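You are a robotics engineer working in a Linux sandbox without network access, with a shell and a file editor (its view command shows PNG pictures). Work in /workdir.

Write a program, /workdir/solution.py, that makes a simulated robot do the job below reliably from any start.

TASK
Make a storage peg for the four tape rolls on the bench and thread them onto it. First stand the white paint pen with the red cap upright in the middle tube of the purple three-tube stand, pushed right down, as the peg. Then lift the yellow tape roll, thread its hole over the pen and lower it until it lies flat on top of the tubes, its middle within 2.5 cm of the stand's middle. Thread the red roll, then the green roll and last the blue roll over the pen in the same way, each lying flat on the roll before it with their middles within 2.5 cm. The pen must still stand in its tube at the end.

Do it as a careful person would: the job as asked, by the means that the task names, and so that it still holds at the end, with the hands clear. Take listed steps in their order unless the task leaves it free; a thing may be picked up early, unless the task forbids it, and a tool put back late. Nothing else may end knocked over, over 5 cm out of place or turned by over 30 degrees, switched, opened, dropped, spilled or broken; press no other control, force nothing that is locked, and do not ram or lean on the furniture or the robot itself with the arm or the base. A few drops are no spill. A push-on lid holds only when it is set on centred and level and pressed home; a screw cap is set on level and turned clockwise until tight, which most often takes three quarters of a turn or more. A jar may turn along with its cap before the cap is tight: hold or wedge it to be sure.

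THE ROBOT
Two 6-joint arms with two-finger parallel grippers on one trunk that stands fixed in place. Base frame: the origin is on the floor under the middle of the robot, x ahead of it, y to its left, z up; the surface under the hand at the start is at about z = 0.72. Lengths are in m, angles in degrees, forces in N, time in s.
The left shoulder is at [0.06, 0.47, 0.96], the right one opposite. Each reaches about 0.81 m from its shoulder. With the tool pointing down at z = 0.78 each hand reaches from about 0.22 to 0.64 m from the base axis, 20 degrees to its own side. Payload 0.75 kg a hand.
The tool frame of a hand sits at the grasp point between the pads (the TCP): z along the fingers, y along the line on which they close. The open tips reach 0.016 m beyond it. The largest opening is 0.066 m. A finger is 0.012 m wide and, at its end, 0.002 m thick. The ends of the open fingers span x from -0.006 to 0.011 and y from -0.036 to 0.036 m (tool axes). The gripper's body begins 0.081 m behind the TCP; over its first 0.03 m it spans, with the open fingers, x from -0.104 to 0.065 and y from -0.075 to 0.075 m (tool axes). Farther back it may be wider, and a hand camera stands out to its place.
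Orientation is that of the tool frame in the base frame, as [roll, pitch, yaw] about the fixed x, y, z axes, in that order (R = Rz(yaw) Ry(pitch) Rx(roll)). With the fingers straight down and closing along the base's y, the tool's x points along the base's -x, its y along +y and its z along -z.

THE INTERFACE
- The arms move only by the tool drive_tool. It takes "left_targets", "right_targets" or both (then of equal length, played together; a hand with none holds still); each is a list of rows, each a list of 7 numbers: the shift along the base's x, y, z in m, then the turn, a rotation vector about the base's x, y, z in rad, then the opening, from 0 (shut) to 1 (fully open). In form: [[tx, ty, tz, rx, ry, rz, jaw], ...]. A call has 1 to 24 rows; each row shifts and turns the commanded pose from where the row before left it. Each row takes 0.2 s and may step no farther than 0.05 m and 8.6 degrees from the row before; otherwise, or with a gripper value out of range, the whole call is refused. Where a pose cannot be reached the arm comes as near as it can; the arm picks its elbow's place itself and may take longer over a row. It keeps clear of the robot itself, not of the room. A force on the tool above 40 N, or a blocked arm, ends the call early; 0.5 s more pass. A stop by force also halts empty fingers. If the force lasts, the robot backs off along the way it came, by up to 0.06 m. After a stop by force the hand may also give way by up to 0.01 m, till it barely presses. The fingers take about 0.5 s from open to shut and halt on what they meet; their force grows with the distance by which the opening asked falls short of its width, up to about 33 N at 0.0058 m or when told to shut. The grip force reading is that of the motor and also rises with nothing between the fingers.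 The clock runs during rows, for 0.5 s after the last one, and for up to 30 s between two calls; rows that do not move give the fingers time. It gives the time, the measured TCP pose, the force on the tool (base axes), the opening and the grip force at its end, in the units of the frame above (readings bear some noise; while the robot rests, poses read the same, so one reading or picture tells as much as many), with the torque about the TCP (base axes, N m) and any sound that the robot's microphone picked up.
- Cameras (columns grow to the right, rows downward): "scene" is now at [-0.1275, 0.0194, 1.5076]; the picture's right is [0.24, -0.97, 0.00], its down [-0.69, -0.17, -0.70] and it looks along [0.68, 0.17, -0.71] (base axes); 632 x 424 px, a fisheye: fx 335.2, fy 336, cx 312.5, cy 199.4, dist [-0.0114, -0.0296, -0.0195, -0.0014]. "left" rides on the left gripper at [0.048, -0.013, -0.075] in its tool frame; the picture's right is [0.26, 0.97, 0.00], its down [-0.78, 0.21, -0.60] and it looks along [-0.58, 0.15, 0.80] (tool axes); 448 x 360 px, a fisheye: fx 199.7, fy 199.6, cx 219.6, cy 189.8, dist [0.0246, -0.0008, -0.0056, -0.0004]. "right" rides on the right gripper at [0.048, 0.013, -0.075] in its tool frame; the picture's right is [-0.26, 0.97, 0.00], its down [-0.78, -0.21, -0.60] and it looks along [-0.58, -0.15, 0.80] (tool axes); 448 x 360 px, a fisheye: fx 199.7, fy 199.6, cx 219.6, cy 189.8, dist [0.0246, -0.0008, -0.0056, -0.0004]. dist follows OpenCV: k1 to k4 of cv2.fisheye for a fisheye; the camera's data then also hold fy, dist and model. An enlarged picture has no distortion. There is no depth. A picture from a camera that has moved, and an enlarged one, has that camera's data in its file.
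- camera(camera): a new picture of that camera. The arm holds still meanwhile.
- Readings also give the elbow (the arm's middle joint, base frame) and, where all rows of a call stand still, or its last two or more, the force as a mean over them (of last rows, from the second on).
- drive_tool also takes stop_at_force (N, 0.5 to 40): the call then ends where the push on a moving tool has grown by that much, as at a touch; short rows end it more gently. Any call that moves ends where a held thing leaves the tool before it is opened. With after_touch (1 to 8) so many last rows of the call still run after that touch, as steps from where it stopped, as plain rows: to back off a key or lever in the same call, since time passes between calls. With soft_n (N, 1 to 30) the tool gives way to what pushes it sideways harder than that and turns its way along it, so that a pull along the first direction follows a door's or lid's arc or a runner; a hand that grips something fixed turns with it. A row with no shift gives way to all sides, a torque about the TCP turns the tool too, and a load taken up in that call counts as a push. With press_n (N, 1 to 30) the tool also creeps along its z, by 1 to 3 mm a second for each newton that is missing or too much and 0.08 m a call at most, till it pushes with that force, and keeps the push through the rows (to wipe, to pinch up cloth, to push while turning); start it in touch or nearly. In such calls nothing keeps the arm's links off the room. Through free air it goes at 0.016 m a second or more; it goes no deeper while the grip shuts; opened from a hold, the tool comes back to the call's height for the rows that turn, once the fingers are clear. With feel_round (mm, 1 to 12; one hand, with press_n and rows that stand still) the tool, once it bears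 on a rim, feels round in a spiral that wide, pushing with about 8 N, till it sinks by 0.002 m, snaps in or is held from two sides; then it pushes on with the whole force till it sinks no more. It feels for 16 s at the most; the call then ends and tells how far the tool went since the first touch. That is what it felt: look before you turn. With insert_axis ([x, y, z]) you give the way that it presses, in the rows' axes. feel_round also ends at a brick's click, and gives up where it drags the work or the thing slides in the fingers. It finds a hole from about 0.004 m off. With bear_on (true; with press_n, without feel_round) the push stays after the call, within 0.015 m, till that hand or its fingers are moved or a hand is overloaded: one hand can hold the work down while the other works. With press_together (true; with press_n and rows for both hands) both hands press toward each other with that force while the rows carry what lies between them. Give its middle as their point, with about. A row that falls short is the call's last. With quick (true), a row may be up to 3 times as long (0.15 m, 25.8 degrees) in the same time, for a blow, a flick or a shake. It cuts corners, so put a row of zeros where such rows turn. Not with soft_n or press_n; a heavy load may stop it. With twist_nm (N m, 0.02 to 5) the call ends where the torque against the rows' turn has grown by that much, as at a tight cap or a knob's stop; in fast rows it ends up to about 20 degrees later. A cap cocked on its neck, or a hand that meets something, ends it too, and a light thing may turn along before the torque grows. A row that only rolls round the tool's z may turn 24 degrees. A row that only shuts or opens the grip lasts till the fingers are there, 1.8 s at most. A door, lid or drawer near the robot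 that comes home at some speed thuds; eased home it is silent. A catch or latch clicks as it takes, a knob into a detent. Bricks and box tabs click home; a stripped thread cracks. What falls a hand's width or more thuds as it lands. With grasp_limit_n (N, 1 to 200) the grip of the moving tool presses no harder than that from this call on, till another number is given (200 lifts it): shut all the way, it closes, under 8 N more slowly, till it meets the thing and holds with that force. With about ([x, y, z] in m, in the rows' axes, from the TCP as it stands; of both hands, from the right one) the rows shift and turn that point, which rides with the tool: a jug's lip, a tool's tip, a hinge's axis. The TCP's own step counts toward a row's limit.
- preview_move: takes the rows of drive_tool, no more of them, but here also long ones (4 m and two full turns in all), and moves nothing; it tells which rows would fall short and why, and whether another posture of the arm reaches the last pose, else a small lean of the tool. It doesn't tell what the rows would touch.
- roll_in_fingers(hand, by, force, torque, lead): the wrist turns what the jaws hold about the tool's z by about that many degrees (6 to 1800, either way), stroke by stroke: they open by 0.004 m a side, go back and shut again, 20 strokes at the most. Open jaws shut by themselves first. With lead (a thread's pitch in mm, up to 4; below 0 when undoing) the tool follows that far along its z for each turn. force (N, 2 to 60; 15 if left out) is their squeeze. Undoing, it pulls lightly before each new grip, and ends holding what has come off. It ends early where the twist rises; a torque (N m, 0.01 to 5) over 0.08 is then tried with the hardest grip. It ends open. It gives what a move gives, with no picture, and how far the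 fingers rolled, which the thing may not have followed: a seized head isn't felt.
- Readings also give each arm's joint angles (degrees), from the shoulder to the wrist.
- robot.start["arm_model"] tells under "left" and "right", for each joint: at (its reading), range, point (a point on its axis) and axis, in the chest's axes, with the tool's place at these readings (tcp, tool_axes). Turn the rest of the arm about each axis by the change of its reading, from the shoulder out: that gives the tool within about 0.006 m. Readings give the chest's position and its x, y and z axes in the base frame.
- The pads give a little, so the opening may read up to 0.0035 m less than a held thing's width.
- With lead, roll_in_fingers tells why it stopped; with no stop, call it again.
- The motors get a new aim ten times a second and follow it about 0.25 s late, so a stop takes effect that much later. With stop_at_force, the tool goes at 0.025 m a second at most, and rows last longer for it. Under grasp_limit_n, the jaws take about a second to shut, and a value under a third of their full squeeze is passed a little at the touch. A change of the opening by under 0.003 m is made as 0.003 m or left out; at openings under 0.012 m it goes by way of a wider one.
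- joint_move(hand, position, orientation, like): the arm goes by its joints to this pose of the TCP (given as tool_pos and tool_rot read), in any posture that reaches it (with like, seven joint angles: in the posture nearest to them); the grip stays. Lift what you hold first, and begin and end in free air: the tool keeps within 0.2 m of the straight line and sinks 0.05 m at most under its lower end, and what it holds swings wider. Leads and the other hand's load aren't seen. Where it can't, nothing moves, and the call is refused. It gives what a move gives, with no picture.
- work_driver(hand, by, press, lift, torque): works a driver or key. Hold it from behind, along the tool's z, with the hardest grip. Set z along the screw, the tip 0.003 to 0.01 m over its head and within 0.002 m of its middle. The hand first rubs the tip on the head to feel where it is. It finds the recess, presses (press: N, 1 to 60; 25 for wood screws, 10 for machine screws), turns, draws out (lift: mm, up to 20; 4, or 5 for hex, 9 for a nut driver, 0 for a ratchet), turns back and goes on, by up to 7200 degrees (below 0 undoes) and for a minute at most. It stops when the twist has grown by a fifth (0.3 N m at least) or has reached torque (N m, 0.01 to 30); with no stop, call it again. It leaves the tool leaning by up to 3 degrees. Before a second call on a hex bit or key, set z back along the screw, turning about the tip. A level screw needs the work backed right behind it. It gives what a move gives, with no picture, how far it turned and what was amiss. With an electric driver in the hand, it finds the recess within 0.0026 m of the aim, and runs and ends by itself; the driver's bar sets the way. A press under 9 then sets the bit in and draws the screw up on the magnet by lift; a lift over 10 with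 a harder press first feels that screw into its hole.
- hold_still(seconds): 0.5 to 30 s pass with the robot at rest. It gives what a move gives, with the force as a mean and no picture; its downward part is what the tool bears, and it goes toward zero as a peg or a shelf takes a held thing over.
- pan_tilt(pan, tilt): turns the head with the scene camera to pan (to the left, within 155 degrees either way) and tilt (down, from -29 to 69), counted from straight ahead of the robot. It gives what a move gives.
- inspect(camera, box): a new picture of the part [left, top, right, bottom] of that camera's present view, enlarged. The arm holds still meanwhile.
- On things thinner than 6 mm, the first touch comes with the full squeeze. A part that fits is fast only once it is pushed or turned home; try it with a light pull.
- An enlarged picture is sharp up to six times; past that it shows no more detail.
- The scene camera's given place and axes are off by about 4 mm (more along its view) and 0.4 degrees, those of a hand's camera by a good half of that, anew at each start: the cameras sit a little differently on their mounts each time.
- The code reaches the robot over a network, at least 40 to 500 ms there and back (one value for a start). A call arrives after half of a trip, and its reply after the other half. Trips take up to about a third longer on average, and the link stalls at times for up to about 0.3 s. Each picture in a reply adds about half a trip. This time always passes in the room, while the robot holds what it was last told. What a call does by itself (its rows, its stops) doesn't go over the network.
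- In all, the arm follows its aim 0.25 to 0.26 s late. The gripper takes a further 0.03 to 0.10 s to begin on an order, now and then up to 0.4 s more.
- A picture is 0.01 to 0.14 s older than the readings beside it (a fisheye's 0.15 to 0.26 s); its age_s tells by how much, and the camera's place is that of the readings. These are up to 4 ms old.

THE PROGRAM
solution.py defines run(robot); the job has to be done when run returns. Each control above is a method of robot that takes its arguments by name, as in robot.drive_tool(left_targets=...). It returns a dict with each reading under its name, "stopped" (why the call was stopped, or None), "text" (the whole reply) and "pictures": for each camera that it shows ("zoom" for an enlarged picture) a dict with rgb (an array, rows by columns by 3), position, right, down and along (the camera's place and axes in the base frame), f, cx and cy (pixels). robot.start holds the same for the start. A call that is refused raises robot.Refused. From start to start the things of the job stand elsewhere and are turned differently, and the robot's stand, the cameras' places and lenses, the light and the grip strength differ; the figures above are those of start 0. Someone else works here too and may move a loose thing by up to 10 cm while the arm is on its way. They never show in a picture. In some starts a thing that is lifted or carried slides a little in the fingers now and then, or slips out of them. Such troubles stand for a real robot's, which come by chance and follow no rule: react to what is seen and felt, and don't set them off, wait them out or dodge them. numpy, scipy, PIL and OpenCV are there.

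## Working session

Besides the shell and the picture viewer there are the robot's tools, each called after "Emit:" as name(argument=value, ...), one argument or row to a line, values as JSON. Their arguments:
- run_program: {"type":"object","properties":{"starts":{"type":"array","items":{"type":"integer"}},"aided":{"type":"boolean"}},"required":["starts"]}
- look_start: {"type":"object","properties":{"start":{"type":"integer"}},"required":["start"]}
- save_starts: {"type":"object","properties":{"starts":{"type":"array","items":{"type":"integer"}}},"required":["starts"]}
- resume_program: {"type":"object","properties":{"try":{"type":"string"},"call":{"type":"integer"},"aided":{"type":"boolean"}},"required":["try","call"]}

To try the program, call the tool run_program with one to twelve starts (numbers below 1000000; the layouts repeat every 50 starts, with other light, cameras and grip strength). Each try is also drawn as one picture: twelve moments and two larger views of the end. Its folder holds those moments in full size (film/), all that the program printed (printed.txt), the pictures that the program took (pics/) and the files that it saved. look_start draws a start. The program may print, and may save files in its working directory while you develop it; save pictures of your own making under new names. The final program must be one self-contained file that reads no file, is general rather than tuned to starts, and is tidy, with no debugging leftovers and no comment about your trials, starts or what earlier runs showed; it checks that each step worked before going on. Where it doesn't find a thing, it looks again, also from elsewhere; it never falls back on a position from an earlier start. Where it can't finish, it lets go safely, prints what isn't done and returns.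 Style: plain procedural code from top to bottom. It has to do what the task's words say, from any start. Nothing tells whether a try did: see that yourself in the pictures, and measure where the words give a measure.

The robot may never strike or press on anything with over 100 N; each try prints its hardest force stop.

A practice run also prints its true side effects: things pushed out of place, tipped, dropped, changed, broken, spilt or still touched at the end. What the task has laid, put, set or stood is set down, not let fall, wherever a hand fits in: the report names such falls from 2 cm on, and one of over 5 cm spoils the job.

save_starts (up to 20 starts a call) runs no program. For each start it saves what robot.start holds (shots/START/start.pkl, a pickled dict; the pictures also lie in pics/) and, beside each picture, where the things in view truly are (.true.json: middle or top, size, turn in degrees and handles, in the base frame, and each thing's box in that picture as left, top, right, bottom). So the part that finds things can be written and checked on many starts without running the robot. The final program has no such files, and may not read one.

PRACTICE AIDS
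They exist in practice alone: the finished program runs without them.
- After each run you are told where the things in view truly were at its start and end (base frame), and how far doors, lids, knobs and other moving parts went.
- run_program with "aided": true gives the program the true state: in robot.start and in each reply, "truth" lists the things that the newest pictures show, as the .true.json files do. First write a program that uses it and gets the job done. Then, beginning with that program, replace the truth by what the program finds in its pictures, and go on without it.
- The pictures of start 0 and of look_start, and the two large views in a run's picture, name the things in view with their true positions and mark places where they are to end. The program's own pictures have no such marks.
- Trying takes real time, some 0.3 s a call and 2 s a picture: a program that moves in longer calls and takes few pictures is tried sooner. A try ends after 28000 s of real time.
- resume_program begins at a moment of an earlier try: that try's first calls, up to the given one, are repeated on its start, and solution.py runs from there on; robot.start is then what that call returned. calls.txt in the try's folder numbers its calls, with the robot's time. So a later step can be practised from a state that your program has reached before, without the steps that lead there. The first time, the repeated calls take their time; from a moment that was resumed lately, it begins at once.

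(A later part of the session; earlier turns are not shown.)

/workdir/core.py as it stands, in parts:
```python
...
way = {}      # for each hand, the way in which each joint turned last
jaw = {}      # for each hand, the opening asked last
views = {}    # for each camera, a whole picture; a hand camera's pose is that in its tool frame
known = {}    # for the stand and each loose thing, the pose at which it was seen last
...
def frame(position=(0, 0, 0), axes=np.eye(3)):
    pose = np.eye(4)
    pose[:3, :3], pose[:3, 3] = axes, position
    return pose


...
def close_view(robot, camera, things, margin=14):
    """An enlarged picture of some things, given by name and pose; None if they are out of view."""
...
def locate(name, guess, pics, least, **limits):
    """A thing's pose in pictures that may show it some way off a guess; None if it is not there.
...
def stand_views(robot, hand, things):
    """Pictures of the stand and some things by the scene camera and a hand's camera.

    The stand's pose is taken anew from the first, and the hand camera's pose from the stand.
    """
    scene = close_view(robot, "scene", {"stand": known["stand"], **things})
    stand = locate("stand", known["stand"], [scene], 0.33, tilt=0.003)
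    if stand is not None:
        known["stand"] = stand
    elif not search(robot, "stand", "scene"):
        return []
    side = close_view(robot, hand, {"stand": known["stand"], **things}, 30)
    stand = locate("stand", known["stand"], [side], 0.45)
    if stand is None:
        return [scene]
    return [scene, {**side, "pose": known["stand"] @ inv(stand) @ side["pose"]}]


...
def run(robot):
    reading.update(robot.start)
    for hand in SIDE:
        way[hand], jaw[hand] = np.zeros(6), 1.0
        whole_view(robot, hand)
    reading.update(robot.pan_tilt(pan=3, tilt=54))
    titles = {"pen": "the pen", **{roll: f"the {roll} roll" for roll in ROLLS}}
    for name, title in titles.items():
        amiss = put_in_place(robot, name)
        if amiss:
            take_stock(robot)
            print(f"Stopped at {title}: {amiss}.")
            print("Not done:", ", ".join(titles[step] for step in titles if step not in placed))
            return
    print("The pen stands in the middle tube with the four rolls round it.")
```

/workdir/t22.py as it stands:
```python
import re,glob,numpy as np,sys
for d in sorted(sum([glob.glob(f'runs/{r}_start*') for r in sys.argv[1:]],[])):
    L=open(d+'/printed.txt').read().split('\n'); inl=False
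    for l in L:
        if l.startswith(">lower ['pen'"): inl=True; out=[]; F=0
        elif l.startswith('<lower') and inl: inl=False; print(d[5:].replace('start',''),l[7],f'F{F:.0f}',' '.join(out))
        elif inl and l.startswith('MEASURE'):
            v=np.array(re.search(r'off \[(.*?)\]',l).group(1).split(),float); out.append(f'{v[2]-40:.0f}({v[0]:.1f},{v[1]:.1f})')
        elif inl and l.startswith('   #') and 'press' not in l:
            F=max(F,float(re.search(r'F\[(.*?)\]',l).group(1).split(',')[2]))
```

View /workdir/m.png

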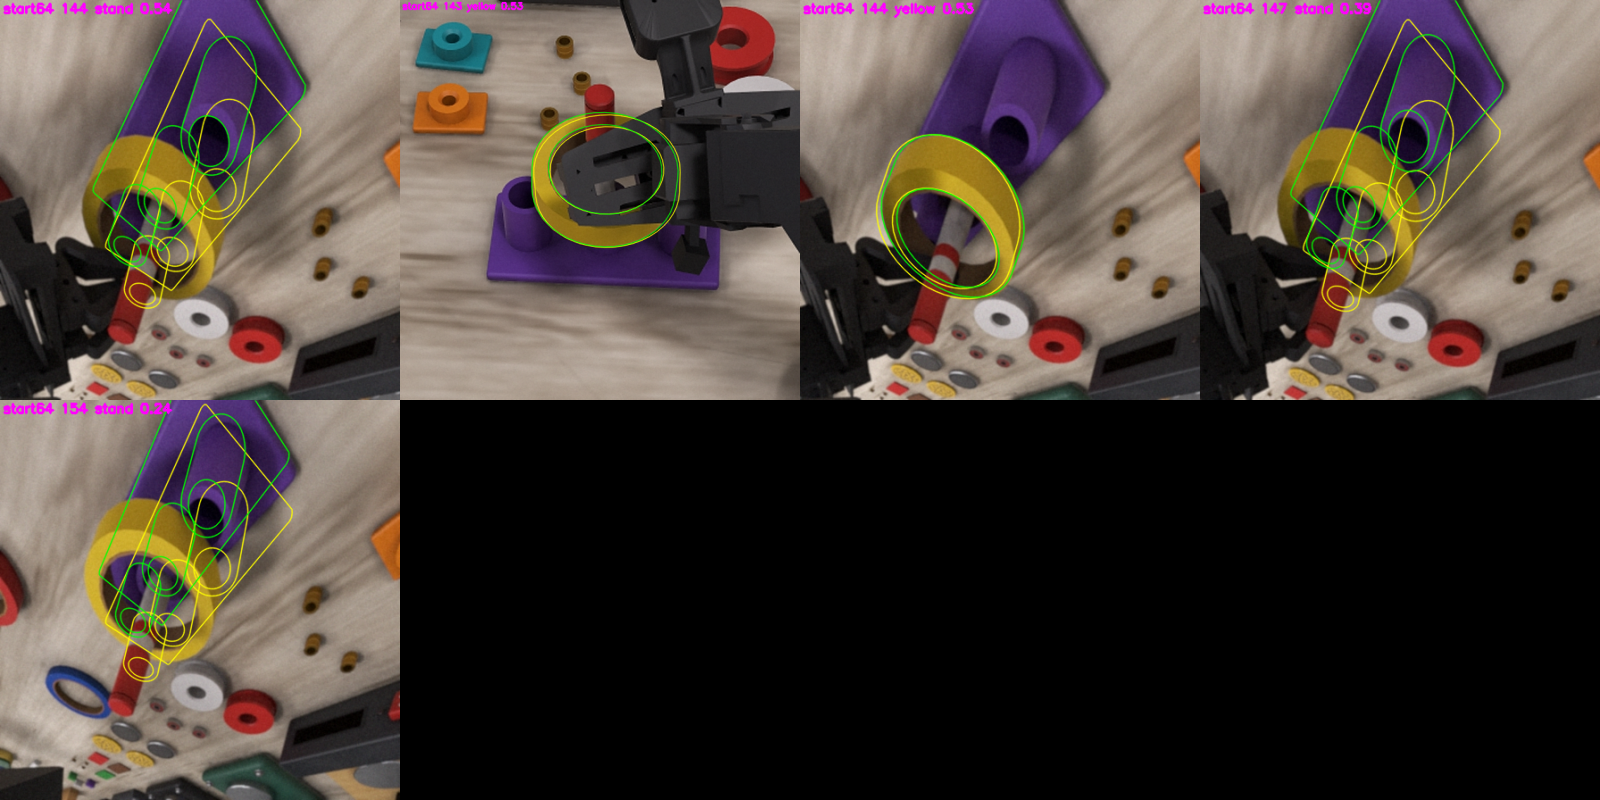

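```bash
cd /workdir && python3 - <<'E'
s=open('core.py').read()
def rep(a,b):
    global s
    assert s.count(a)==1,a
    s=s.replace(a,b)
rep("""    scene = close_view(robot, "scene", {"stand": known["stand"], **things})
""","""    scene = close_view(robot, "scene", {"stand": known["stand"], **things})
""")
rep("""    side = close_view(robot, hand, {"stand": known["stand"], **things}, 30)
    stand = locate("stand", known["stand"], [side], 0.45)
    if stand is None:
        return [scene]
    return [scene, {**side, "pose": known["stand"] @ inv(stand) @ side["pose"]}]
""","""    guesses = {name: skew[hand] @ pose for name, pose in {"stand": known["stand"], **things}.items()}
    side = close_view(robot, hand, guesses, 22)
    stand = locate("stand", guesses["stand"], [side], 0.45)
    skew[hand] = frame() if stand is None else stand @ inv(known["stand"])
    return [scene] if stand is None else [scene, {**side, "pose": inv(skew[hand]) @ side["pose"]}]
""")
rep("""    guesses = {name: skew[hand] @ pose for name, pose in {"stand": known["stand"], **things}.items()}
""","""    guesses = {name: skew[hand] @ pose for name, pose in [("stand", known["stand"]), *things.items()]}
""")
rep("""    guesses = {name: skew[hand] @ pose for name, pose in [("stand", known["stand"]), *things.items()]}
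""","""    things = {"stand": known["stand"], **things}
    guesses = {name: skew[hand] @ pose for name, pose in things.items()}
""")
rep("""views = {}    # for each camera""","""skew = {}     # for each hand, how its camera last saw the stand displaced
views = {}    # for each camera""")
rep("""        way[hand], jaw[hand] = np.zeros(6), 1.0
""","""        way[hand], jaw[hand], skew[hand] = np.zeros(6), 1.0, frame()
""")
open('core.py','w').write(s)
E
sed -n '/^def stand_views/,/^# -----/p' core.py; awk 'length>100' core.py; cat core.py dbg.py > solution.py; python3 t22.py 035 036 037 | cut -c1-200
```

```text
def stand_views(robot, hand, things):
    """Pictures of the stand and some things by the scene camera and a hand's camera.

    The stand's pose is taken anew from the first, and the hand camera's pose from the stand.
    """
    scene = close_view(robot, "scene", {"stand": known["stand"], **things})
    stand = locate("stand", known["stand"], [scene], 0.33, tilt=0.003)
    if stand is not None:
        known["stand"] = stand
    elif not search(robot, "stand", "scene"):
        return []
    things = {"stand": known["stand"], **things}
    guesses = {name: skew[hand] @ pose for name, pose in things.items()}
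    side = close_view(robot, hand, guesses, 22)
    stand = locate("stand", guesses["stand"], [side], 0.45)
    skew[hand] = frame() if stand is None else stand @ inv(known["stand"])
    return [scene] if stand is None else [scene, {**side, "pose": inv(skew[hand]) @ side["pose"]}]


# ---------------------------------------------------------------- grips and places
035_64 T F5 40(17.5,11.0) 15(1.0,1.5) 16(1.4,-0.3) 14(1.5,-0.0) 6(-0.3,0.0) -11(0.6,0.3) -41(2.1,0.6)
035_70 T F6 34(-11.6,5.7) 22(0.5,-1.2) 12(1.7,-1.8) 6(-0.9,0.9) -13(-0.6,0.8) -41(1.1,1.5)
035_75 T F7 41(2.5,-1.9) 14(0.8,-0.2) 7(0.9,0.8) -13(-1.9,1.0) -41(1.2,2.0)
035_81 T F7 25(2.9,-3.0) 14(1.0,1.3) 8(-0.5,-0.4) -12(0.8,-0.8) -41(1.5,0.1)
035_84 T F7 34(-3.5,7.1) 23(-1.6,-0.6) 13(0.6,-0.7) 5(-0.2,0.8) -12(1.1,0.7) -40(2.1,-1.4)
035_85 T F6 13(-15.5,0.8) 22(-0.4,0.1) 12(-1.5,1.4) 4(-0.5,1.1) -12(0.3,0.5) -41(1.7,-2.6)
035_86 T F8 42(3.9,-4.1) 22(0.8,-0.0) 11(0.1,0.4) 4(-1.0,0.9) -11(0.5,1.3) -41(1.8,1.1)
035_87 T F6 34(-3.6,-7.0) 20(1.6,1.0) 15(4.0,0.7) 8(-2.6,0.6) 2(2.9,0.8) 25(-3.4,0.6) 20(-0.4,-1.1) 12(-1.9,0.0) 5(1.8,0.1) 2(-0.6,0.9) -12(-1.2,1.2) -41(-0.9,3.1)
036_50 T F5 50(-3.3,-4.3) 11(-2.9,2.3) 4(2.1,0.5) 21(-2.2,0.8) 18(-0.3,1.0) 12(-0.4,-2.2) 4(-0.3,-1.4) -10(-0.1,0.5) -41(-0.5,1.7)
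036_53 T F6 42(19.4,11.0) 16(-1.4,2.6) 15(2.1,-0.0) 7(0.1,0.0) -11(1.5,-2.3) -41(2.3,-0.5)
036_56 T F5 34(6.2,-4.0) 21(-0.4,0.2) 13(0.7,0.8) 5(0.1,-0.4) -12(1.1,-1.3) -41(-1.0,-2.5)
036_59 T F6 40(5.5,0.6) 13(1.1,3.4) 6(-1.5,-0.8) 2(-1.0,-0.7) -13(2.0,1.3) -41(1.9,0.3)
036_60 T F6 30(2.6,4.6) 10(-0.4,1.6) 3(-1.0,-0.4) -10(-1.2,-0.6) -41(-1.6,-0.6)
036_61 T F6 29(-10.9,-0.2) 23(-2.8,-0.4) 15(0.5,-0.6) 6(-0.8,0.2) -14(-2.3,1.0) -41(-1.4,-2.8)
036_63 T F14 41(9.1,-1.4) 21(-0.0,-0.5) 13(0.6,0.3) 6(0.4,-3.7) 3(0.4,0.7) -1(-0.3,4.5) 20(0.6,1.6) 25(4.2,2.6) 12(-1.6,-2.1) 4(-1.8,0.6) -12(0.8,0.8) -41(2.9,0.6)
036_66 T F5 26(-10.1,1.4) 22(-0.4,0.8) 12(0.9,1.9) 5(0.2,0.1) -13(-2.2,-0.9) -41(-2.8,0.9)
036_88 T F6 33(7.9,0.6) 23(1.1,1.2) 13(-2.1,-1.3) 4(-2.1,-1.2) 24(0.2,0.6) 22(1.5,-0.4) 10(-0.6,0.2) 4(-0.5,0.3) -12(-1.8,-0.5) -41(-2.2,-2.0)
036_89 T F6 39(5.1,11.7) 24(1.2,1.2) 12(0.5,0.4) 3(-1.8,-0.3) 23(0.1,0.8) 22(1.9,-0.5) 11(0.4,1.5) 4(1.4,-1.1) 25(0.9,-2.6) 20(2.7,0.2) 13(-0.2,0.2) 4(-1.5,-0.1) -12(1.4,1.0) -40(1.7,0.6)
037_51 T F7 26(-0.3,5.7) 14(-0.9,-1.0) 8(-0.7,-0.4) -13(-0.6,0.6) -41(1.5,-1.7)
037_52 T F5 33(3.5,4.3) 14(-1.6,-0.9) 7(-0.6,1.0) -13(-1.1,0.8) -41(-1.5,-0.2)
037_53 T F6 45(20.4,10.9) 16(0.2,2.2) 9(-1.0,-0.6) 2(0.0,1.0) -10(3.2,0.6) -41(2.5,1.3)
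037_54 T F12 43(-11.6,-5.1) 19(0.8,0.8) 19(1.7,0.7) 12(2.5,-0.5) 4(-1.3,0.4) -1(-3.8,-1.9) 22(0.8,1.5) 22(3.6,-0.6) 14(-0.3,1.3) 5(-0.7,1.1) -13(1.1,-0.9) -40(0.7,-2.9)
037_56 T F6 33(6.0,-6.4) 22(-3.5,-0.4) 14(2.0,2.8) 5(-2.1,-0.8) 3(0.9,-0.7) -12(1.2,-1.4) -41(-0.7,-2.2)
037_64 T F6 42(17.6,14.5) 20(-1.8,-0.5) 11(1.3,0.4) 6(-0.2,0.7) -14(1.9,1.7) -41(3.2,1.6)
037_81 T F7 24(3.8,-4.2) 15(0.4,0.3) 8(-0.5,-0.4) -12(1.5,-0.4) -41(1.2,1.7)
037_84 T F8 33(-3.1,6.7) 24(-0.3,-0.0) 11(-0.9,0.2) 6(1.0,-0.7) -12(1.2,0.2) -41(2.5,-1.7)
037_86 T F7 44(3.0,-5.6) 22(2.8,0.9) 13(-2.5,0.5) 6(-1.3,1.1) -13(1.7,0.2) -41(2.1,-0.5)
037_89 T F6 41(5.8,11.8) 21(-0.9,1.1) 11(-0.5,-0.2) 5(-0.2,-0.7) -12(-0.3,-0.3) -40(1.0,-0.3)
```

```bash
cd /workdir && ls && wc -l core.py dbg.py solution.py && cat core.py | sed -n 1,360p
```

```text
aik.py
base.py
cal.pkl
col.py
core.py
core_v0.py
core_v1.py
core_v2.py
core_v3.py
core_v4.py
core_v5.py
core_v6.py
core_v7.py
core_v8.py
dbg.py
exp1.py
exp2.py
exp3.py
exp4.py
exp5.py
exp6.py
exp7.py
exp_rel.py
firsts.py
force.py
kin.py
lib0.py
m.png
m_pen.png
m_stand.png
mont.py
mov0.py
pics
pl.sh
rep.py
runs
shots
solution.py
start0
summ.py
t1.py
t10.py
t11.py
t12.py
t13.py
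t14.py
t15.py
t16.py
t17.py
t18.py
t19.py
t2.py
t20.py
t21.py
t22.py
t23.py
t24.py
t3.py
t4.py
t5.py
t6.py
t7.py
t8.py
t9.py
view.py
vis0.py
  1026 core.py
    90 dbg.py
  1116 solution.py
  2232 total
"""Stand the paint pen in the stand's middle tube and thread the four tape rolls onto it.

Poses are 4 x 4 matrices in the base frame. Things are measured by fitting their outlines to
enlarged pictures. A hand is steered onto a thing by its own camera; what it holds is steered
to its place by the other hand's camera and the scene camera, both lined up on the stand.
"""
import cv2
import numpy as np
from numpy.linalg import inv, norm
from scipy.ndimage import distance_transform_edt
from scipy.spatial.transform import Rotation

BENCH = 0.72
UP = np.array([0.0, 0.0, 1.0])
SIDE = {"left": -1, "right": 1}
OTHER = {"left": "right", "right": "left"}
FULL_OPENING, NARROW_OPENING, TIGHT_OPENING = 0.066, 0.034, 0.024
CARRY_HEIGHT = 0.92
# The front and the top of the robot's own deck.
DECK_FRONT, DECK_TOP = 0.186, 0.835
# Cross-sections of the gripper: z in the tool frame, and its extent toward +x, -x and each y.
GRIPPER_SECTIONS = [(0.016, 0.008, 0.006, 0.021), (-0.005, 0.01, 0.008, 0.024),
                    (-0.025, 0.011, 0.018, 0.03), (-0.045, 0.016, 0.028, 0.04),
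                    (-0.068, 0.057, 0.028, 0.04), (-0.082, 0.057, 0.028, 0.07),
                    (-0.1, 0.05, 0.1, 0.07), (-0.12, 0.04, 0.106, 0.06),
                    (-0.14, 0.035, 0.1, 0.05), (-0.17, 0.035, 0.04, 0.04)]
GRIPPER = np.array([[(front if np.cos(a) > 0 else back) * np.cos(a), side * np.sin(a), z]
                    for z, front, back, side in GRIPPER_SECTIONS
                    for a in np.arange(20) * np.pi / 10])
# The middles of the cells, 1 cm wide, into which the space over the bench is divided.
CELLS = np.moveaxis(np.mgrid[0.1:0.8:0.01, -0.8:0.8:0.01, BENCH:BENCH + 0.2:0.01], 0, -1)

# Rolls in their order: outer radius, outer radius of the card core, height. Origin in the middle.
ROLLS = {"yellow": (0.045, 0.035, 0.02), "red": (0.045, 0.035, 0.02),
         "green": (0.045, 0.035, 0.02), "blue": (0.048, 0.0375, 0.012)}
# The stand has its origin under its middle and its tubes along y.
TUBE_TOP, TUBE_FLOOR, TUBE_PITCH = 0.048, 0.008, 0.05
# The pen has its origin at its foot and z toward the cap.
PEN_LENGTH, PEN_RADIUS, PEN_GRIP = 0.1355, 0.0081, 0.07
# How far the fingers may lean in a grip, so that the hand clears the pen, and the trouble of each.
LEANS = {"pen": [(40, 0), (35, 0.5), (30, 1)], "yellow": [(50, 0), (45, 2), (40, 5)],
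         **dict.fromkeys(["red", "green", "blue"], [(45, 0), (50, 0.5), (40, 2)])}
# Lowest hue, highest hue and lowest saturation of each colour.
COLOURS = {"yellow": (41, 70, 0.4), "red": (-18, 14, 0.4), "green": (85, 155, 0.25),
           "blue": (205, 243, 0.35), "purple": (246, 295, 0.33)}

reading = {}  # the newest readings of the robot
way = {}      # for each hand, the way in which each joint turned last
jaw = {}      # for each hand, the opening asked last
skew = {}     # for each hand, how its camera last saw the stand displaced
views = {}    # for each camera, a whole picture; a hand camera's pose is that in its tool frame
known = {}    # for the stand and each loose thing, the pose at which it was seen last
placed = {}   # for each thing that is in its place, its pose in the stand's frame
tried = []    # the tool poses at which a hand has set out to grip the present thing
room = np.ones(CELLS.shape[:3])  # for each cell, its distance from the things not in the job


# ---------------------------------------------------------------- poses

def frame(position=(0, 0, 0), axes=np.eye(3)):
    pose = np.eye(4)
    pose[:3, :3], pose[:3, 3] = axes, position
    return pose


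def turn(vector):
    return Rotation.from_rotvec(vector).as_matrix()


def yawed(degrees):
    return turn(np.radians(degrees) * UP)


def unit(vector):
    return vector / max(norm(vector), 1e-12)


def carry(pose, points):
    return np.asarray(points) @ pose[:3, :3].T + pose[:3, 3]


def between(a, b):
    """The shift and the turn, both in base axes, that lead from pose a to pose b."""
    return np.r_[b[:3, 3] - a[:3, 3], Rotation.from_matrix(b[:3, :3] @ a[:3, :3].T).as_rotvec()]


def moved(pose, step):
    return frame(pose[:3, 3] + step[:3], turn(step[3:]) @ pose[:3, :3])


def raised(pose, height):
    return frame(height * UP) @ pose


def tilt_of(pose):
    return np.degrees(np.arccos(np.clip(pose[2, 2], -1, 1)))


def upright(pose):
    """The pose's axes after the smallest turn that brings its z upward."""
    return turn(unit(np.cross(pose[:3, 2], UP)) * np.radians(tilt_of(pose))) @ pose[:3, :3]


def pointing(heading, lean):
    """Tool axes with the fingers leaning from straight down toward a heading, camera below."""
    return yawed(heading) @ turn([0, np.radians(180 - lean), 0])


# ---------------------------------------------------------------- arms

def shoulder(hand):
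    return np.array([0.06, -0.47 * SIDE[hand], 0.96])


def joints(hand, pose):
    """The six joint angles for a tool pose (as for a right arm) and the arm's stretch."""
    wrist = carry(pose, [0, 0, -0.2]) - shoulder(hand)
    upper, fore, kink, stretch = np.hypot(0.0595, 0.3), 0.3, np.arctan2(0.0595, 0.3), norm(wrist)
    at_shoulder, at_elbow = np.arccos(np.clip(
        [(upper**2 + stretch**2 - fore**2) / (2 * upper * stretch),
         (upper**2 + fore**2 - stretch**2) / (2 * upper * fore)], -1, 1))
    base = np.arctan2(wrist[1], wrist[0])
    lift = np.arctan2(norm(wrist[:2]), wrist[2]) - at_shoulder - kink
    elbow = np.pi - at_elbow + kink
    rest = Rotation.from_euler("ZY", [base, lift + elbow]).as_matrix().T @ pose[:3, :3]
    wrist_angles = [np.arctan2(rest[1, 2], rest[0, 2]), np.arccos(np.clip(rest[2, 2], -1, 1)),
                    np.arctan2(rest[2, 1], -rest[2, 0])]
    return np.degrees([base, lift, elbow, *wrist_angles]), stretch


def pose_at(hand, angles):
    upper = Rotation.from_euler("ZY", angles[:2], degrees=True)
    fore = upper * Rotation.from_euler("Y", angles[2], degrees=True)
    tool = fore * Rotation.from_euler("ZYZ", angles[3:], degrees=True)
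    reach = upper.apply([0.0595, 0, 0.3]) + fore.apply(0.3 * UP) + tool.apply(0.2 * UP)
    return frame(shoulder(hand) + reach, tool.as_matrix())


def strain(hand, pose):
    """How awkward a tool pose is; from 100 on the arm cannot take it."""
    angles, stretch = joints(hand, pose)
    wrist = carry(pose, [0, 0, -0.2])
    nearness = np.array([(stretch - 0.52) / 0.078, (0.3 - stretch) / 0.12, (40 - angles[4]) / 26,
                         (angles[4] - 90) / 30, (abs(angles[3]) - 80) / 80,
                         (abs(angles[5]) - 130) / 36, (angles[1] - 55) / 12,
                         (0.2 - norm(wrist[:2])) / 0.1])
    effort = (stretch / 0.6) ** 2 + (max(stretch - 0.57, 0) / 0.007) ** 2 + (angles[3] / 150) ** 2
    return effort + np.sum(np.maximum(nearness, 0) ** 2) + 100 * np.any(nearness > 1)


def tool_pose(hand):
    axes = Rotation.from_euler("xyz", reading[hand + "_tool_rot"], degrees=True).as_matrix()
    return frame(reading[hand + "_tool_pos"], axes)


def aim_for(hand, pose):
    """The command that holds the tool at a pose: friction makes each joint trail its aim."""
    angles, stretch = joints(hand, pose)
    return pose_at(hand, angles + way[hand] * [0.1, 3.7 * stretch**2, 0.4, 0.2, 0.2, 0.1])


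def drive(robot, hand, rows, **options):
    """Play rows of shifts and turns; False if the robot stopped early."""
    for first in range(0, len(rows), 24):
        targets = [[*map(float, row), jaw[hand]] for row in rows[first:first + 24]]
        try:
            reading.update(robot.drive_tool(**{hand + "_targets": targets}, **options))
        except robot.Refused:
            return False
        if reading["stopped"]:
            return False
    return True


def follow(robot, hand, path):
    """Lead the tool from where it is through a list of poses."""
    angles, aim, rows = joints(hand, tool_pose(hand))[0], aim_for(hand, tool_pose(hand)), []
    for pose in path:
        before, angles = angles, joints(hand, pose)[0]
        way[hand] = np.where(abs(angles - before) > 0.06, np.sign(angles - before), way[hand])
        step, aim = between(aim, aim_for(hand, pose)), aim_for(hand, pose)
        parts = 1 + int(max(norm(step[:3]) / 0.049, norm(step[3:]) / 0.148))
        rows += [step / parts] * parts
    return drive(robot, hand, rows)


def line(start, goal, pace):
    step = between(start, goal)
    count = 1 + int(max(norm(step[:3]) / pace, norm(step[3:]) / 0.1))
    return [moved(start, step * (i + 1) / count) for i in range(count)]


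def arc(hand, start, goal, pace):
    """A path on which the joints turn evenly while the tool's height changes evenly too."""
    a, b = joints(hand, start)[0], joints(hand, goal)[0]
    count = 1 + int(max(norm(between(start, goal)[:3]) / pace, max(abs(b - a)) / (200 * pace)))
    shares = np.arange(1, count + 1) / count
    path = [pose_at(hand, a + share * (b - a)) for share in shares]
    heights = start[2, 3] + shares * (goal[2, 3] - start[2, 3])
    return [raised(pose, height - pose[2, 3]) for pose, height in zip(path, heights)]


def move(robot, hand, goal, pace=0.02):
    return follow(robot, hand, line(tool_pose(hand), goal, pace))


def settle(robot, hand, goal, pace=0.008, across=0.0015, down=0.002):
    """Move in a line, and correct until the readings are within the given distances."""
    for _ in range(4):
        if not move(robot, hand, goal, pace):
            return False
        miss = between(tool_pose(hand), goal)
        if norm(miss[:2]) < across and abs(miss[2]) < down:
            break
    return True


def touch_down(robot, hand, lowest, force):
    """Let the tool creep down till it bears on something or has sunk to a height; then ease off."""
    start = tool_pose(hand)
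    for count in range(7):
        before = tool_pose(hand)[2, 3]
        if not drive(robot, hand, [np.zeros(6)] * 5, press_n=force, insert_axis=[0, 0, -1]):
            return False
        after = tool_pose(hand)[2, 3]
        if after < lowest or (count and before - after < 0.001):
            break
    way[hand] = np.sign(joints(hand, raised(start, -0.01))[0] - joints(hand, start)[0])
    return move(robot, hand, raised(tool_pose(hand), 0.0008 * force))


def set_opening(robot, hand, width):
    jaw[hand] = float(min(width / FULL_OPENING, 1))
    return drive(robot, hand, [np.zeros(6)] * 2)


def holding(hand):
    return jaw[hand] == 0 and 0.003 < reading[hand + "_gripper_width"] < 0.022


def at_height(pose, height):
    return raised(pose, max(height - pose[2, 3], 0))


def travel(robot, hand, goal, pace=0.04, height=CARRY_HEIGHT):
    """Go straight up, and then across to above a goal, clear of the things on the bench."""
    start = at_height(tool_pose(hand), height)
    rise = line(tool_pose(hand), start, pace / 2) if tool_pose(hand)[2, 3] < height - 0.01 else []
    return follow(robot, hand, rise + arc(hand, start, at_height(goal, height), pace))


def park(robot, hand):
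    """Take a hand up and to its own side, out of the way and out of the scene camera's view."""
    goal = frame([0.33, -0.48 * SIDE[hand], 0.98], pointing(15 * SIDE[hand], 10))
    if norm(between(tool_pose(hand), goal)[:3]) > 0.05:
        travel(robot, hand, goal)


# ---------------------------------------------------------------- pictures

def picture(data):
    axes = np.c_[data["right"], data["down"], data["along"]]
    return {"rgb": np.asarray(data["rgb"], np.float32), "dist": data.get("dist"),
            "pose": frame(data["position"], Rotation.from_matrix(axes).as_matrix()),
            "f": np.array([data["f"], data.get("fy", data["f"])]),
            "centre": np.array([data["cx"], data["cy"]])}


def project(pic, points):
    local = carry(inv(pic["pose"]), np.atleast_2d(points))
    if pic["dist"] is None:
        return pic["centre"] + pic["f"] * local[:, :2] / np.maximum(local[:, 2:], 0.01)
    radius = norm(local[:, :2], axis=1, keepdims=True) + 1e-12
    angle = np.arctan2(radius, local[:, 2:])
    bent = angle * np.polyval([*pic["dist"][::-1], 1], angle**2)
    return pic["centre"] + pic["f"] * local[:, :2] * bent / radius


def whole_view(robot, camera):
    pic = picture(robot.camera(camera=camera)["pictures"][camera])
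    mount = pic["pose"] if camera == "scene" else inv(tool_pose(camera)) @ pic["pose"]
    views[camera] = {**pic, "pose": mount}
    return pic


def close_view(robot, camera, things, margin=14):
    """An enlarged picture of some things, given by name and pose; None if they are out of view."""
    view = dict(views[camera])
    if camera != "scene":
        view["pose"] = tool_pose(camera) @ view["pose"]
    points = np.vstack([carry(pose, outline) for name, pose in things.items()
                        for _, _, outline in outlines(name, pose, view)])
    pixels, size = project(view, points), view["rgb"].shape[1::-1]
    low, high = np.clip([pixels.min(0) - margin, pixels.max(0) + margin], 0, size).astype(int)
    if min(high - low) < 24:
        return None
    try:
        reply = robot.inspect(camera=camera, box=[*low.tolist(), *high.tolist()])
    except robot.Refused:
        return None
    return picture(reply["pictures"]["zoom"])


def top_view(pic):
    """A whole picture, redrawn as if its camera looked straight down on the bench."""
    eye, scale = pic["pose"][:3, 3], 400
    rows, columns = np.mgrid[:280, :640]
    points = np.c_[0.8 - rows.ravel() / scale, 0.8 - columns.ravel() / scale,
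                   np.full(rows.size, BENCH)]
    pixels = project(pic, points).reshape(280, 640, 2).astype(np.float32)
    return {"rgb": cv2.remap(pic["rgb"], pixels, None, cv2.INTER_LINEAR), "dist": None,
            "pose": frame(eye, [[0, -1, 0], [-1, 0, 0], [0, 0, -1]]),
            "f": np.full(2, scale * (eye[2] - BENCH)), "centre": scale * (0.8 - eye[1::-1])}


def colour_mask(pic, colour):
    if colour not in pic:
        hue, saturation, value = cv2.split(cv2.cvtColor(
            cv2.GaussianBlur(pic["rgb"] / 255, (0, 0), 0.7), cv2.COLOR_RGB2HSV))
        low, high, least = COLOURS[colour]
        pic[colour] = np.float32(((hue - low) % 360 < high - low) & (saturation > least)
                                 & (saturation * value > 0.06))
    return pic[colour]


# ---------------------------------------------------------------- outlines of the things

def circle(radius, z, y=0):
    angles = np.linspace(0, 2 * np.pi, 40, endpoint=False)
    return np.c_[radius * np.cos(angles), y + radius * np.sin(angles), np.full(40, z)]


def cylinder(eye, radius, low, high, y=0, faces=(True, True)):
    """The outline of a cylinder along z as seen from eye, with or without its two end faces."""
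    half = np.arccos(min(1, radius / np.hypot(eye[0], eye[1] - y)))
    near, far = np.linspace(-half, half, 24), np.linspace(-half, half - 2 * np.pi, 24)
    lower = far if faces[0] and eye[2] < low else near
    upper = far if faces[1] and eye[2] > high else near
    angles = np.r_[lower, upper[::-1]] + np.arctan2(eye[1] - y, eye[0])
    return np.c_[radius * np.cos(angles), y + radius * np.sin(angles), np.repeat([low, high], 24)]


def plate(eye):
    """The outline of the stand's foot, a slab with rounded edges, as seen from eye."""
    ball = np.vstack([circle(np.cos(a), np.sin(a))[::4] for a in np.linspace(-1.5, 1.5, 7)])
    points = np.vstack([[x, y, z] + 0.0023 * ball for x in (-0.0324, 0.0324)
                        for y in (-0.0724, 0.0724) for z in (0.0023, 0.0053)])
    shadow = (points - eye)[:, :2] / (points - eye)[:, 2:]
    return points[cv2.convexHull(np.float32(1000 * shadow), returnPoints=False)[:, 0]]


def outlines(name, pose, pic):
    """A thing's outlines in its own frame: colour (None: any edge), whether a hole, points.

    The first has the thing's colour; those of another colour belong to what covers the thing.
    """
    eye = carry(inv(pose), pic["pose"][:3, 3])
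    if name == "stand":
        places = (-TUBE_PITCH, 0, TUBE_PITCH)
        tubes = [("purple", False, cylinder(eye, 0.0154, TUBE_FLOOR, TUBE_TOP, y)) for y in places]
```

```bash
cd /workdir && cat core.py | sed -n 360,700p
```

```text
        tubes = [("purple", False, cylinder(eye, 0.0154, TUBE_FLOOR, TUBE_TOP, y)) for y in places]
        mouths = [(None, True, circle(0.011, TUBE_TOP, y)) for y in places]
        covers = [(roll, False, carry(placed[roll], outlines(roll, pose @ placed[roll], pic)[0][2]))
                  for roll in ROLLS if roll in placed]
        return [("purple", False, plate(eye))] + tubes + mouths + covers
    if name in ("pen", "cap"):
        cap = ("red", False, cylinder(eye, 0.0086, 0.096, PEN_LENGTH, faces=(False, True)))
        band = ("red", False, cylinder(eye, PEN_RADIUS, 0.0775, 0.086, faces=(False, False)))
        barrel = (None, False, cylinder(eye, PEN_RADIUS, 0, 0.0775, faces=(True, False)))
        return [cap] if name == "cap" else [cap, band, barrel]
    radius, core, height = ROLLS[name]
    return [(name, False, cylinder(eye, radius, -height / 2, height / 2)),
            (name, True, circle(core, np.sign(eye[2]) * height / 2))]


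def silhouette(parts, pose, pic, corner, size):
    """Where the colour of a thing with these outlines should show in a window of the picture."""
    image = np.zeros(size[::-1], np.float32)
    for colour, hole, outline in parts:
        if colour:
            pixels = np.clip(project(pic, carry(pose, outline)) - corner, -5000, 5000)
            shows = colour == parts[0][0] and not hole
            cv2.fillPoly(image, [np.int32(pixels.round())], float(shows))
    return image


def matches(name, pose, pic, count=1):
    """The best shifts of a thing across a picture, by its colour: a list of (score, pose)."""
    parts = outlines(name, pose, pic)
    colour, _, main = parts[0]
    pixels = np.vstack([project(pic, carry(pose, outline)) for _, _, outline in parts])
    depth = carry(inv(pic["pose"]) @ pose, main.mean(0))[2]
    rim = 1 + int(0.009 * pic["f"][0] / max(depth, 0.05))
    corner = np.maximum(pixels.min(0), -200).astype(int) - rim
    size = np.maximum(np.minimum(pixels.max(0), 850).astype(int) + rim - corner, 8)
    shape = silhouette(parts, pose, pic, corner, size)
    near, far = (cv2.dilate(shape, np.ones((2 * width + 1,) * 2)) for width in (rim // 3, rim))
    shape -= far - near
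    mask = np.pad(colour_mask(pic, colour), [(size[1] // 2,) * 2, (size[0] // 2,) * 2])
    scores = cv2.matchTemplate(mask, shape, cv2.TM_CCORR) / max((shape > 0).sum(), 1)
    found = []
    for _ in range(count):
        _, score, _, place = cv2.minMaxLoc(scores)
        shift = (place - size // 2 - corner) * depth / pic["f"]
        found.append((score, frame(pic["pose"][:3, :2] @ shift) @ pose))
        cv2.circle(scores, place, 4 * rim, -1, -1)
    return found


def sample(image, pixels):
    return cv2.remap(image, np.float32(pixels), None, cv2.INTER_LINEAR,
                     borderMode=cv2.BORDER_REPLICATE)


def edges(name, pose, pic, reach):
    """Look across the outlines, reach pixels each way, for their edges in the picture.

    Gives points of the thing, the normals and pixels of their edges, and how many were sought.
    """
    size = np.array(pic["rgb"].shape[1::-1])
    parts = outlines(name, pose, pic)
    shape = silhouette(parts, pose, pic, 0, size)
    steps = np.arange(-reach - 3, reach + 3.1, 0.5)
    found, sought = [], 0
    for colour, hole, outline in parts:
        if colour != parts[0][0] and (colour or reach > 10):
            continue
        outline = np.vstack([outline, outline[:1]])
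        trace = project(pic, carry(pose, outline))
        along = np.r_[0, np.cumsum(norm(np.diff(trace, axis=0), axis=1))]
        spots = np.linspace(0, along[-1] - 1, int(np.clip(along[-1] / 5, 12, 150)), endpoint=False)
        points, ahead = (np.stack([np.interp(spots + lead, along, c) for c in outline.T], 1)
                         for lead in (0, 1))
        pixels = project(pic, carry(pose, points))
        outward = np.sign(cv2.contourArea(np.float32(trace), True)) * (-1 if hole else 1)
        normals = (project(pic, carry(pose, ahead)) - pixels)[:, ::-1] * [outward, -outward]
        normals /= norm(normals, axis=1, keepdims=True) + 1e-12
        lines = pixels[:, None] + steps[:, None] * normals[:, None]
        colours = sample(pic["rgb"], lines)
        within, without = sample(shape, [pixels - 2 * normals, pixels + 3 * normals]) > 0.5
        if colour:
            inside = sample(colour_mask(pic, colour), lines) > 0.5
            hits = inside[:, 3:-7] & inside[:, 5:-5] & ~inside[:, 6:-4] & ~inside[:, 8:-2]
            open_edge = within & ~without
        else:
            change = colours[:, 7:-3] - colours[:, 4:-6]
            contrast = norm(change, axis=2) + 2 * abs(change[..., 0] - change[..., 2])
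            hits = contrast >= np.maximum(contrast.max(1, keepdims=True), 12)
            open_edge = within | (not hole)
        nearest = np.where(hits, abs(steps[5:-5]), np.inf).argmin(1) + 5
        window = nearest[:, None] + np.arange(-4, 5)
        slope = np.take_along_axis(norm(np.diff(colours, axis=1), axis=2) ** 2, window, 1) + 1e-6
        seen = pixels + np.average(steps[window] + 0.25, 1, slope)[:, None] * normals
        good = open_edge & hits.any(1) & np.all((seen > 2) & (seen < size - 3), axis=1)
        found.append(np.c_[points, normals, seen][good])
        sought += open_edge.sum()
    found = np.vstack(found)
    return found[:, :3], found[:, 3:5], found[:, 5:], sought


def misfits(pose, pics, found):
    return np.concatenate([np.sum((project(pic, carry(pose, points)) - seen) * normals, axis=1)
                           for pic, (points, normals, seen, _) in zip(pics, found)])


def fit(name, guess, pics, shift=0.02, tilt=0.1, yaw=0.3, reaches=(30, 20, 12, 8, 5, 3)):
    """Fit a thing's pose to pictures; shift, tilt and yaw tell how far off the guess may be.

    Gives the pose and the share of the outlines that the pictures bear out.
    """
    trust = np.array([shift] * 3 + [tilt, tilt, yaw]) ** -2.0
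    pose = guess
    for reach in reaches:
        found = [edges(name, pose, pic, reach) for pic in pics]
        for sharpness in (4, 6, 8):
            errors, scale = misfits(pose, pics, found), max(0.7, reach / sharpness)
            slopes = np.stack([(misfits(moved(pose, 1e-5 * step), pics, found) - errors) / 1e-5
                               for step in np.eye(6)], 1)
            weighted = slopes.T / (2 * scale * (1 + (errors / scale) ** 2)) ** 2
            pose = moved(pose, -np.linalg.solve(weighted @ slopes + np.diag(trust),
                                                weighted @ errors + trust * between(guess, pose)))
    return pose, np.sum(abs(misfits(pose, pics, found)) < 1.5) / max(sum(f[3] for f in found), 1)


def locate(name, guess, pics, least, **limits):
    """A thing's pose in pictures that may show it some way off a guess; None if it is not there.

    Least is the share of its outlines that has to show.
    """
    pics = [pic for pic in pics if pic is not None]
    if not pics:
        return None
    starts = [guess] + [matches(name, guess, pic)[0][1] for pic in pics]
    pose, share = max((fit(name, start, pics, **limits) for start in starts), key=lambda r: r[1])
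    return pose if share >= least else None


# ---------------------------------------------------------------- finding things

def lying(name, heading, x=0.4, y=0):
    """The pose of a thing that lies on the bench with its middle at x, y, turned to a heading."""
    if name == "pen":
        middle = frame([x, y, BENCH + PEN_RADIUS], yawed(heading) @ turn([0, -np.pi / 2, 0]))
        return middle @ frame(-PEN_LENGTH / 2 * UP)
    return frame([x, y, BENCH + (ROLLS[name][2] / 2 if name in ROLLS else 0)], yawed(heading))


def barrel_shows(pose, pic):
    """The share of the pen's barrel that is whiter than the bench on both sides of it."""
    points = [[0, y, z] for y in (0, -0.018, 0.018) for z in np.linspace(0.008, 0.068, 10)]
    colours = sample(pic["rgb"], project(pic, carry(pose, points)).reshape(3, 10, 2))
    tint = np.ptp(colours, axis=2) / (colours.max(2) + 1)
    blue = colours[..., 2] / (colours[..., 0] + 1)
    return np.mean((tint[0] < 0.2) & (blue[0] > blue[1:].max(0) + 0.02))


def candidates(name, top):
    """The likeliest poses of a thing in a top view of the bench, the best first."""
    headings = {"pen": range(0, 360, 5), "stand": range(-90, 90, 10)}.get(name, [0])
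    scored = [(score * (barrel_shows(pose, top) if name == "pen" else 1), pose)
              for heading in headings
              for score, pose in matches(name, lying(name, heading), top, 6)]
    poses = []
    for score, pose in sorted(scored, key=lambda match: -match[0]):
        if score > 0.2 and all(norm(between(pose, other)[:3]) > 0.05 for other in poses):
            poses.append(pose)
    return poses[:3]


def search(robot, name, camera):
    """Look over the bench for a thing and check the likeliest places in enlarged pictures."""
    for guess in candidates(name, top_view(whole_view(robot, camera))):
        pose = locate(name, guess, [close_view(robot, camera, {name: guess})], 0.45,
                      shift=0.01, tilt=0.01 if name == "stand" else 0.1)
        if pose is not None:
            known[name] = pose
            return True
    return False


def find(robot, name):
    """Search with the scene camera, and then with the hands' cameras from several places."""
    if search(robot, name, "scene"):
        return True
    for x, y, lean in ((0.3, 0.1, -25), (0.42, 0.15, 0), (0.36, 0.42, -10)):
        for hand in ("right", "left"):
            jaw[hand] = 1.0
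            travel(robot, hand, frame([x, -y * SIDE[hand], 0.93], pointing(20 * SIDE[hand], lean)))
            found = search(robot, name, hand)
            park(robot, hand)
            if found:
                return True
    return search(robot, name, "scene")


def posts(name, pose):
    """A thing as a few upright posts: the middle of each one's top, and the radius of each."""
    if name == "stand":
        parts = [(carry(pose, [[0, y, TUBE_TOP] for y in (-0.045, 0, 0.045)]), [0.04] * 3)]
        parts += [posts(other, pose @ placed[other]) for other in placed]
        return [np.concatenate(column) for column in zip(*parts)]
    if name == "pen":
        return carry(pose, np.outer(np.linspace(0.01, 0.13, 6), UP)) + PEN_RADIUS * UP, [0.013] * 6
    return carry(pose, [ROLLS[name][2] / 2 * UP]), ROLLS[name][:1]


def clutter_mask(top):
    """Where a top view shows things other than the known ones, and the x of the bench's front."""
    colours = np.log(cv2.GaussianBlur(top["rgb"], (0, 0), 1.5) + 8)
    row = int(project(top, known["stand"][:3, 3])[0, 1])
    change = colours - np.median(colours[row - 20:row + 30, 160:480], axis=(0, 1))
    contrast = cv2.morphologyEx(colours[..., 2], cv2.MORPH_GRADIENT, np.ones((3, 3)))
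    mask = np.float32((np.ptp(change, axis=2) > 0.11) | (change.mean(2) < -0.55) | (contrast > 0.2))
    last_row = np.flatnonzero(mask[:, 160:480].mean(1) < 0.5).max(initial=row)
    mask[last_row - 10:] = 0
    for name, pose in known.items():
        for point, radius in zip(*posts(name, pose)):
            ends = np.int32(project(top, [point, [*point[:2], BENCH]]))
            cv2.line(mask, *ends.tolist(), 0, int(900 * max(radius + 0.01, 0.04)))
    mask = cv2.morphologyEx(mask, cv2.MORPH_CLOSE, np.ones((5, 5)))
    return cv2.morphologyEx(mask, cv2.MORPH_OPEN, np.ones((7, 7))), 0.8 - last_row / 400


def survey(name):
    """Note where the rolls other than the named one lie, and what else stands on the bench.

    A cell counts as filled if it and all the cells under it are in line with some clutter.
    Gives the x of the bench's front.
    """
    top = top_view(views["scene"])
    for other in set(ROLLS) - {name, *placed}:
        score, known[other] = matches(other, lying(other, 0), top)[0]
        if score < 0.5:
            del known[other]
    pixels = project(top, CELLS.reshape(-1, 3)).reshape(len(CELLS), -1, 2)
    mask, front = clutter_mask(top)
    in_line = sample(mask, pixels).reshape(room.shape) > 0.5
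    filled = np.logical_and.accumulate(in_line, axis=2) & (CELLS[..., 2] < BENCH + 0.115)
    room[:] = 0.01 * distance_transform_edt(~filled) - 0.003
    return front


def stand_views(robot, hand, things):
    """Pictures of the stand and some things by the scene camera and a hand's camera.

    The stand's pose is taken anew from the first, and the hand camera's pose from the stand.
    """
    scene = close_view(robot, "scene", {"stand": known["stand"], **things})
    stand = locate("stand", known["stand"], [scene], 0.33, tilt=0.003)
    if stand is not None:
        known["stand"] = stand
    elif not search(robot, "stand", "scene"):
        return []
    things = {"stand": known["stand"], **things}
    guesses = {name: skew[hand] @ pose for name, pose in things.items()}
    side = close_view(robot, hand, guesses, 22)
    stand = locate("stand", guesses["stand"], [side], 0.45)
    skew[hand] = frame() if stand is None else stand @ inv(known["stand"])
    return [scene] if stand is None else [scene, {**side, "pose": inv(skew[hand]) @ side["pose"]}]


# ---------------------------------------------------------------- grips and places

def grip_on(name, lean, side):
    """The tool's pose in the frame of a thing that it holds.

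    Side tells on which side a roll is held by its wall, or which way round the pen is held.
    """
    if name == "pen":
        axes = turn([0, np.pi / 2, 0]) @ pointing(0, lean) @ yawed(90 - 90 * side)
        tip = np.array([0.001 - PEN_RADIUS, 0, PEN_GRIP])
        return frame(tip - axes @ [0.011 if side * lean > 0 else -0.006, 0, 0.016], axes)
    radius, core, height = ROLLS[name]
    axes = pointing(0, lean)
    tip = np.array([0.2 * height * np.tan(np.radians(lean)), side * (radius + core - 0.005) / 2,
                    0.002 - height / 2])
    return frame(tip - axes @ [0.011 if lean > 0 else -0.006, 0, 0.016], axes)


def seat(name):
    """Where a thing's origin is to end."""
    if name == "pen":
        return carry(known["stand"], TUBE_FLOOR * UP)
    heights = [size[2] for size in ROLLS.values()][:list(ROLLS).index(name) + 1]
    return carry(known["stand"], (TUBE_TOP + sum(heights) - heights[-1] / 2) * UP)


def over_stand(name):
    """Where a thing's origin waits, clear of the stand and the pen, before it is lowered."""
    height = TUBE_TOP + 0.035 if name == "pen" else TUBE_FLOOR + PEN_LENGTH + 0.06
    return carry(known["stand"], height * UP)


def lie_of(name, pose, heading):
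    """A lying thing's frame for a grip: a roll's x to the heading, the pen's x upward."""
    side = unit(np.cross(pose[:3, 2], UP if name == "pen" else yawed(heading)[:, 0]))
    return frame(pose[:3, 3], np.c_[np.cross(side, pose[:3, 2]), side, pose[:3, 2]])


def hover(grasp, back, height):
    return raised(grasp @ frame(-back * UP), height)


def gap_to(points, names):
    """The least distance of some points from the clutter and the named things."""
    cells = np.clip(np.int32((points - CELLS[0, 0, 0]) / 0.01 + 0.5), 0, np.array(room.shape) - 1)
    gaps = [room[tuple(cells.T)].min()]
    for tops, radii in (posts(name, known[name]) for name in names):
        apart = points[:, None] - tops
        gaps.append(np.maximum(norm(apart[..., :2], axis=2) - radii, apart[..., 2]).min())
    return min(gaps)


def trouble(hand, pose, names):
    """How awkward a tool pose is and how close to the deck and other things; 100 is too much."""
    points = carry(pose, GRIPPER)
    deck = np.maximum(points[:, 0] - DECK_FRONT, points[:, 2] - DECK_TOP).min() - 0.008
    gap = min(deck, gap_to(points, names))
    beyond = np.max((points[:, 0] - pose[0, 3])[points[:, 2] < BENCH + 0.1], initial=0)
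    return (strain(hand, pose) + (max(0.02 - gap, 0) / 0.012) ** 2 + 15 * (gap < 0)
            + 100 * (deck < 0) + (max(beyond - 0.04, 0) / 0.03) ** 2)


def on_stand(name, pose):
    """Whether a thing is in the middle tube or round the pen, however well it sits."""
    return norm((pose[:3, 3] - seat(name))[:2]) < 0.03 and pose[2, 3] > seat(name)[2] - 0.006


def off_seat(name, pose):
    """How far a thing is off what bears it; the first roll has less play along the tubes."""
    under = [frame()] + [placed[roll] for roll in ROLLS if roll in placed]
    x, y = (inv(known["stand"]) @ pose - under[-1])[:2, 3]
    return np.hypot(x, 2.5 * y if name == "yellow" else y)


def best_pick(name, pose, hand, grip):
    """The trouble of taking a lying thing by a grip, and the heading at which it is least."""
    others = set(known) - {name, "stand" if on_stand(name, pose) else name}
    options = []
    for heading in [0] if name == "pen" else SIDE[hand] * np.arange(-40, 111, 10):
        grasp = lie_of(name, pose, heading) @ grip
```

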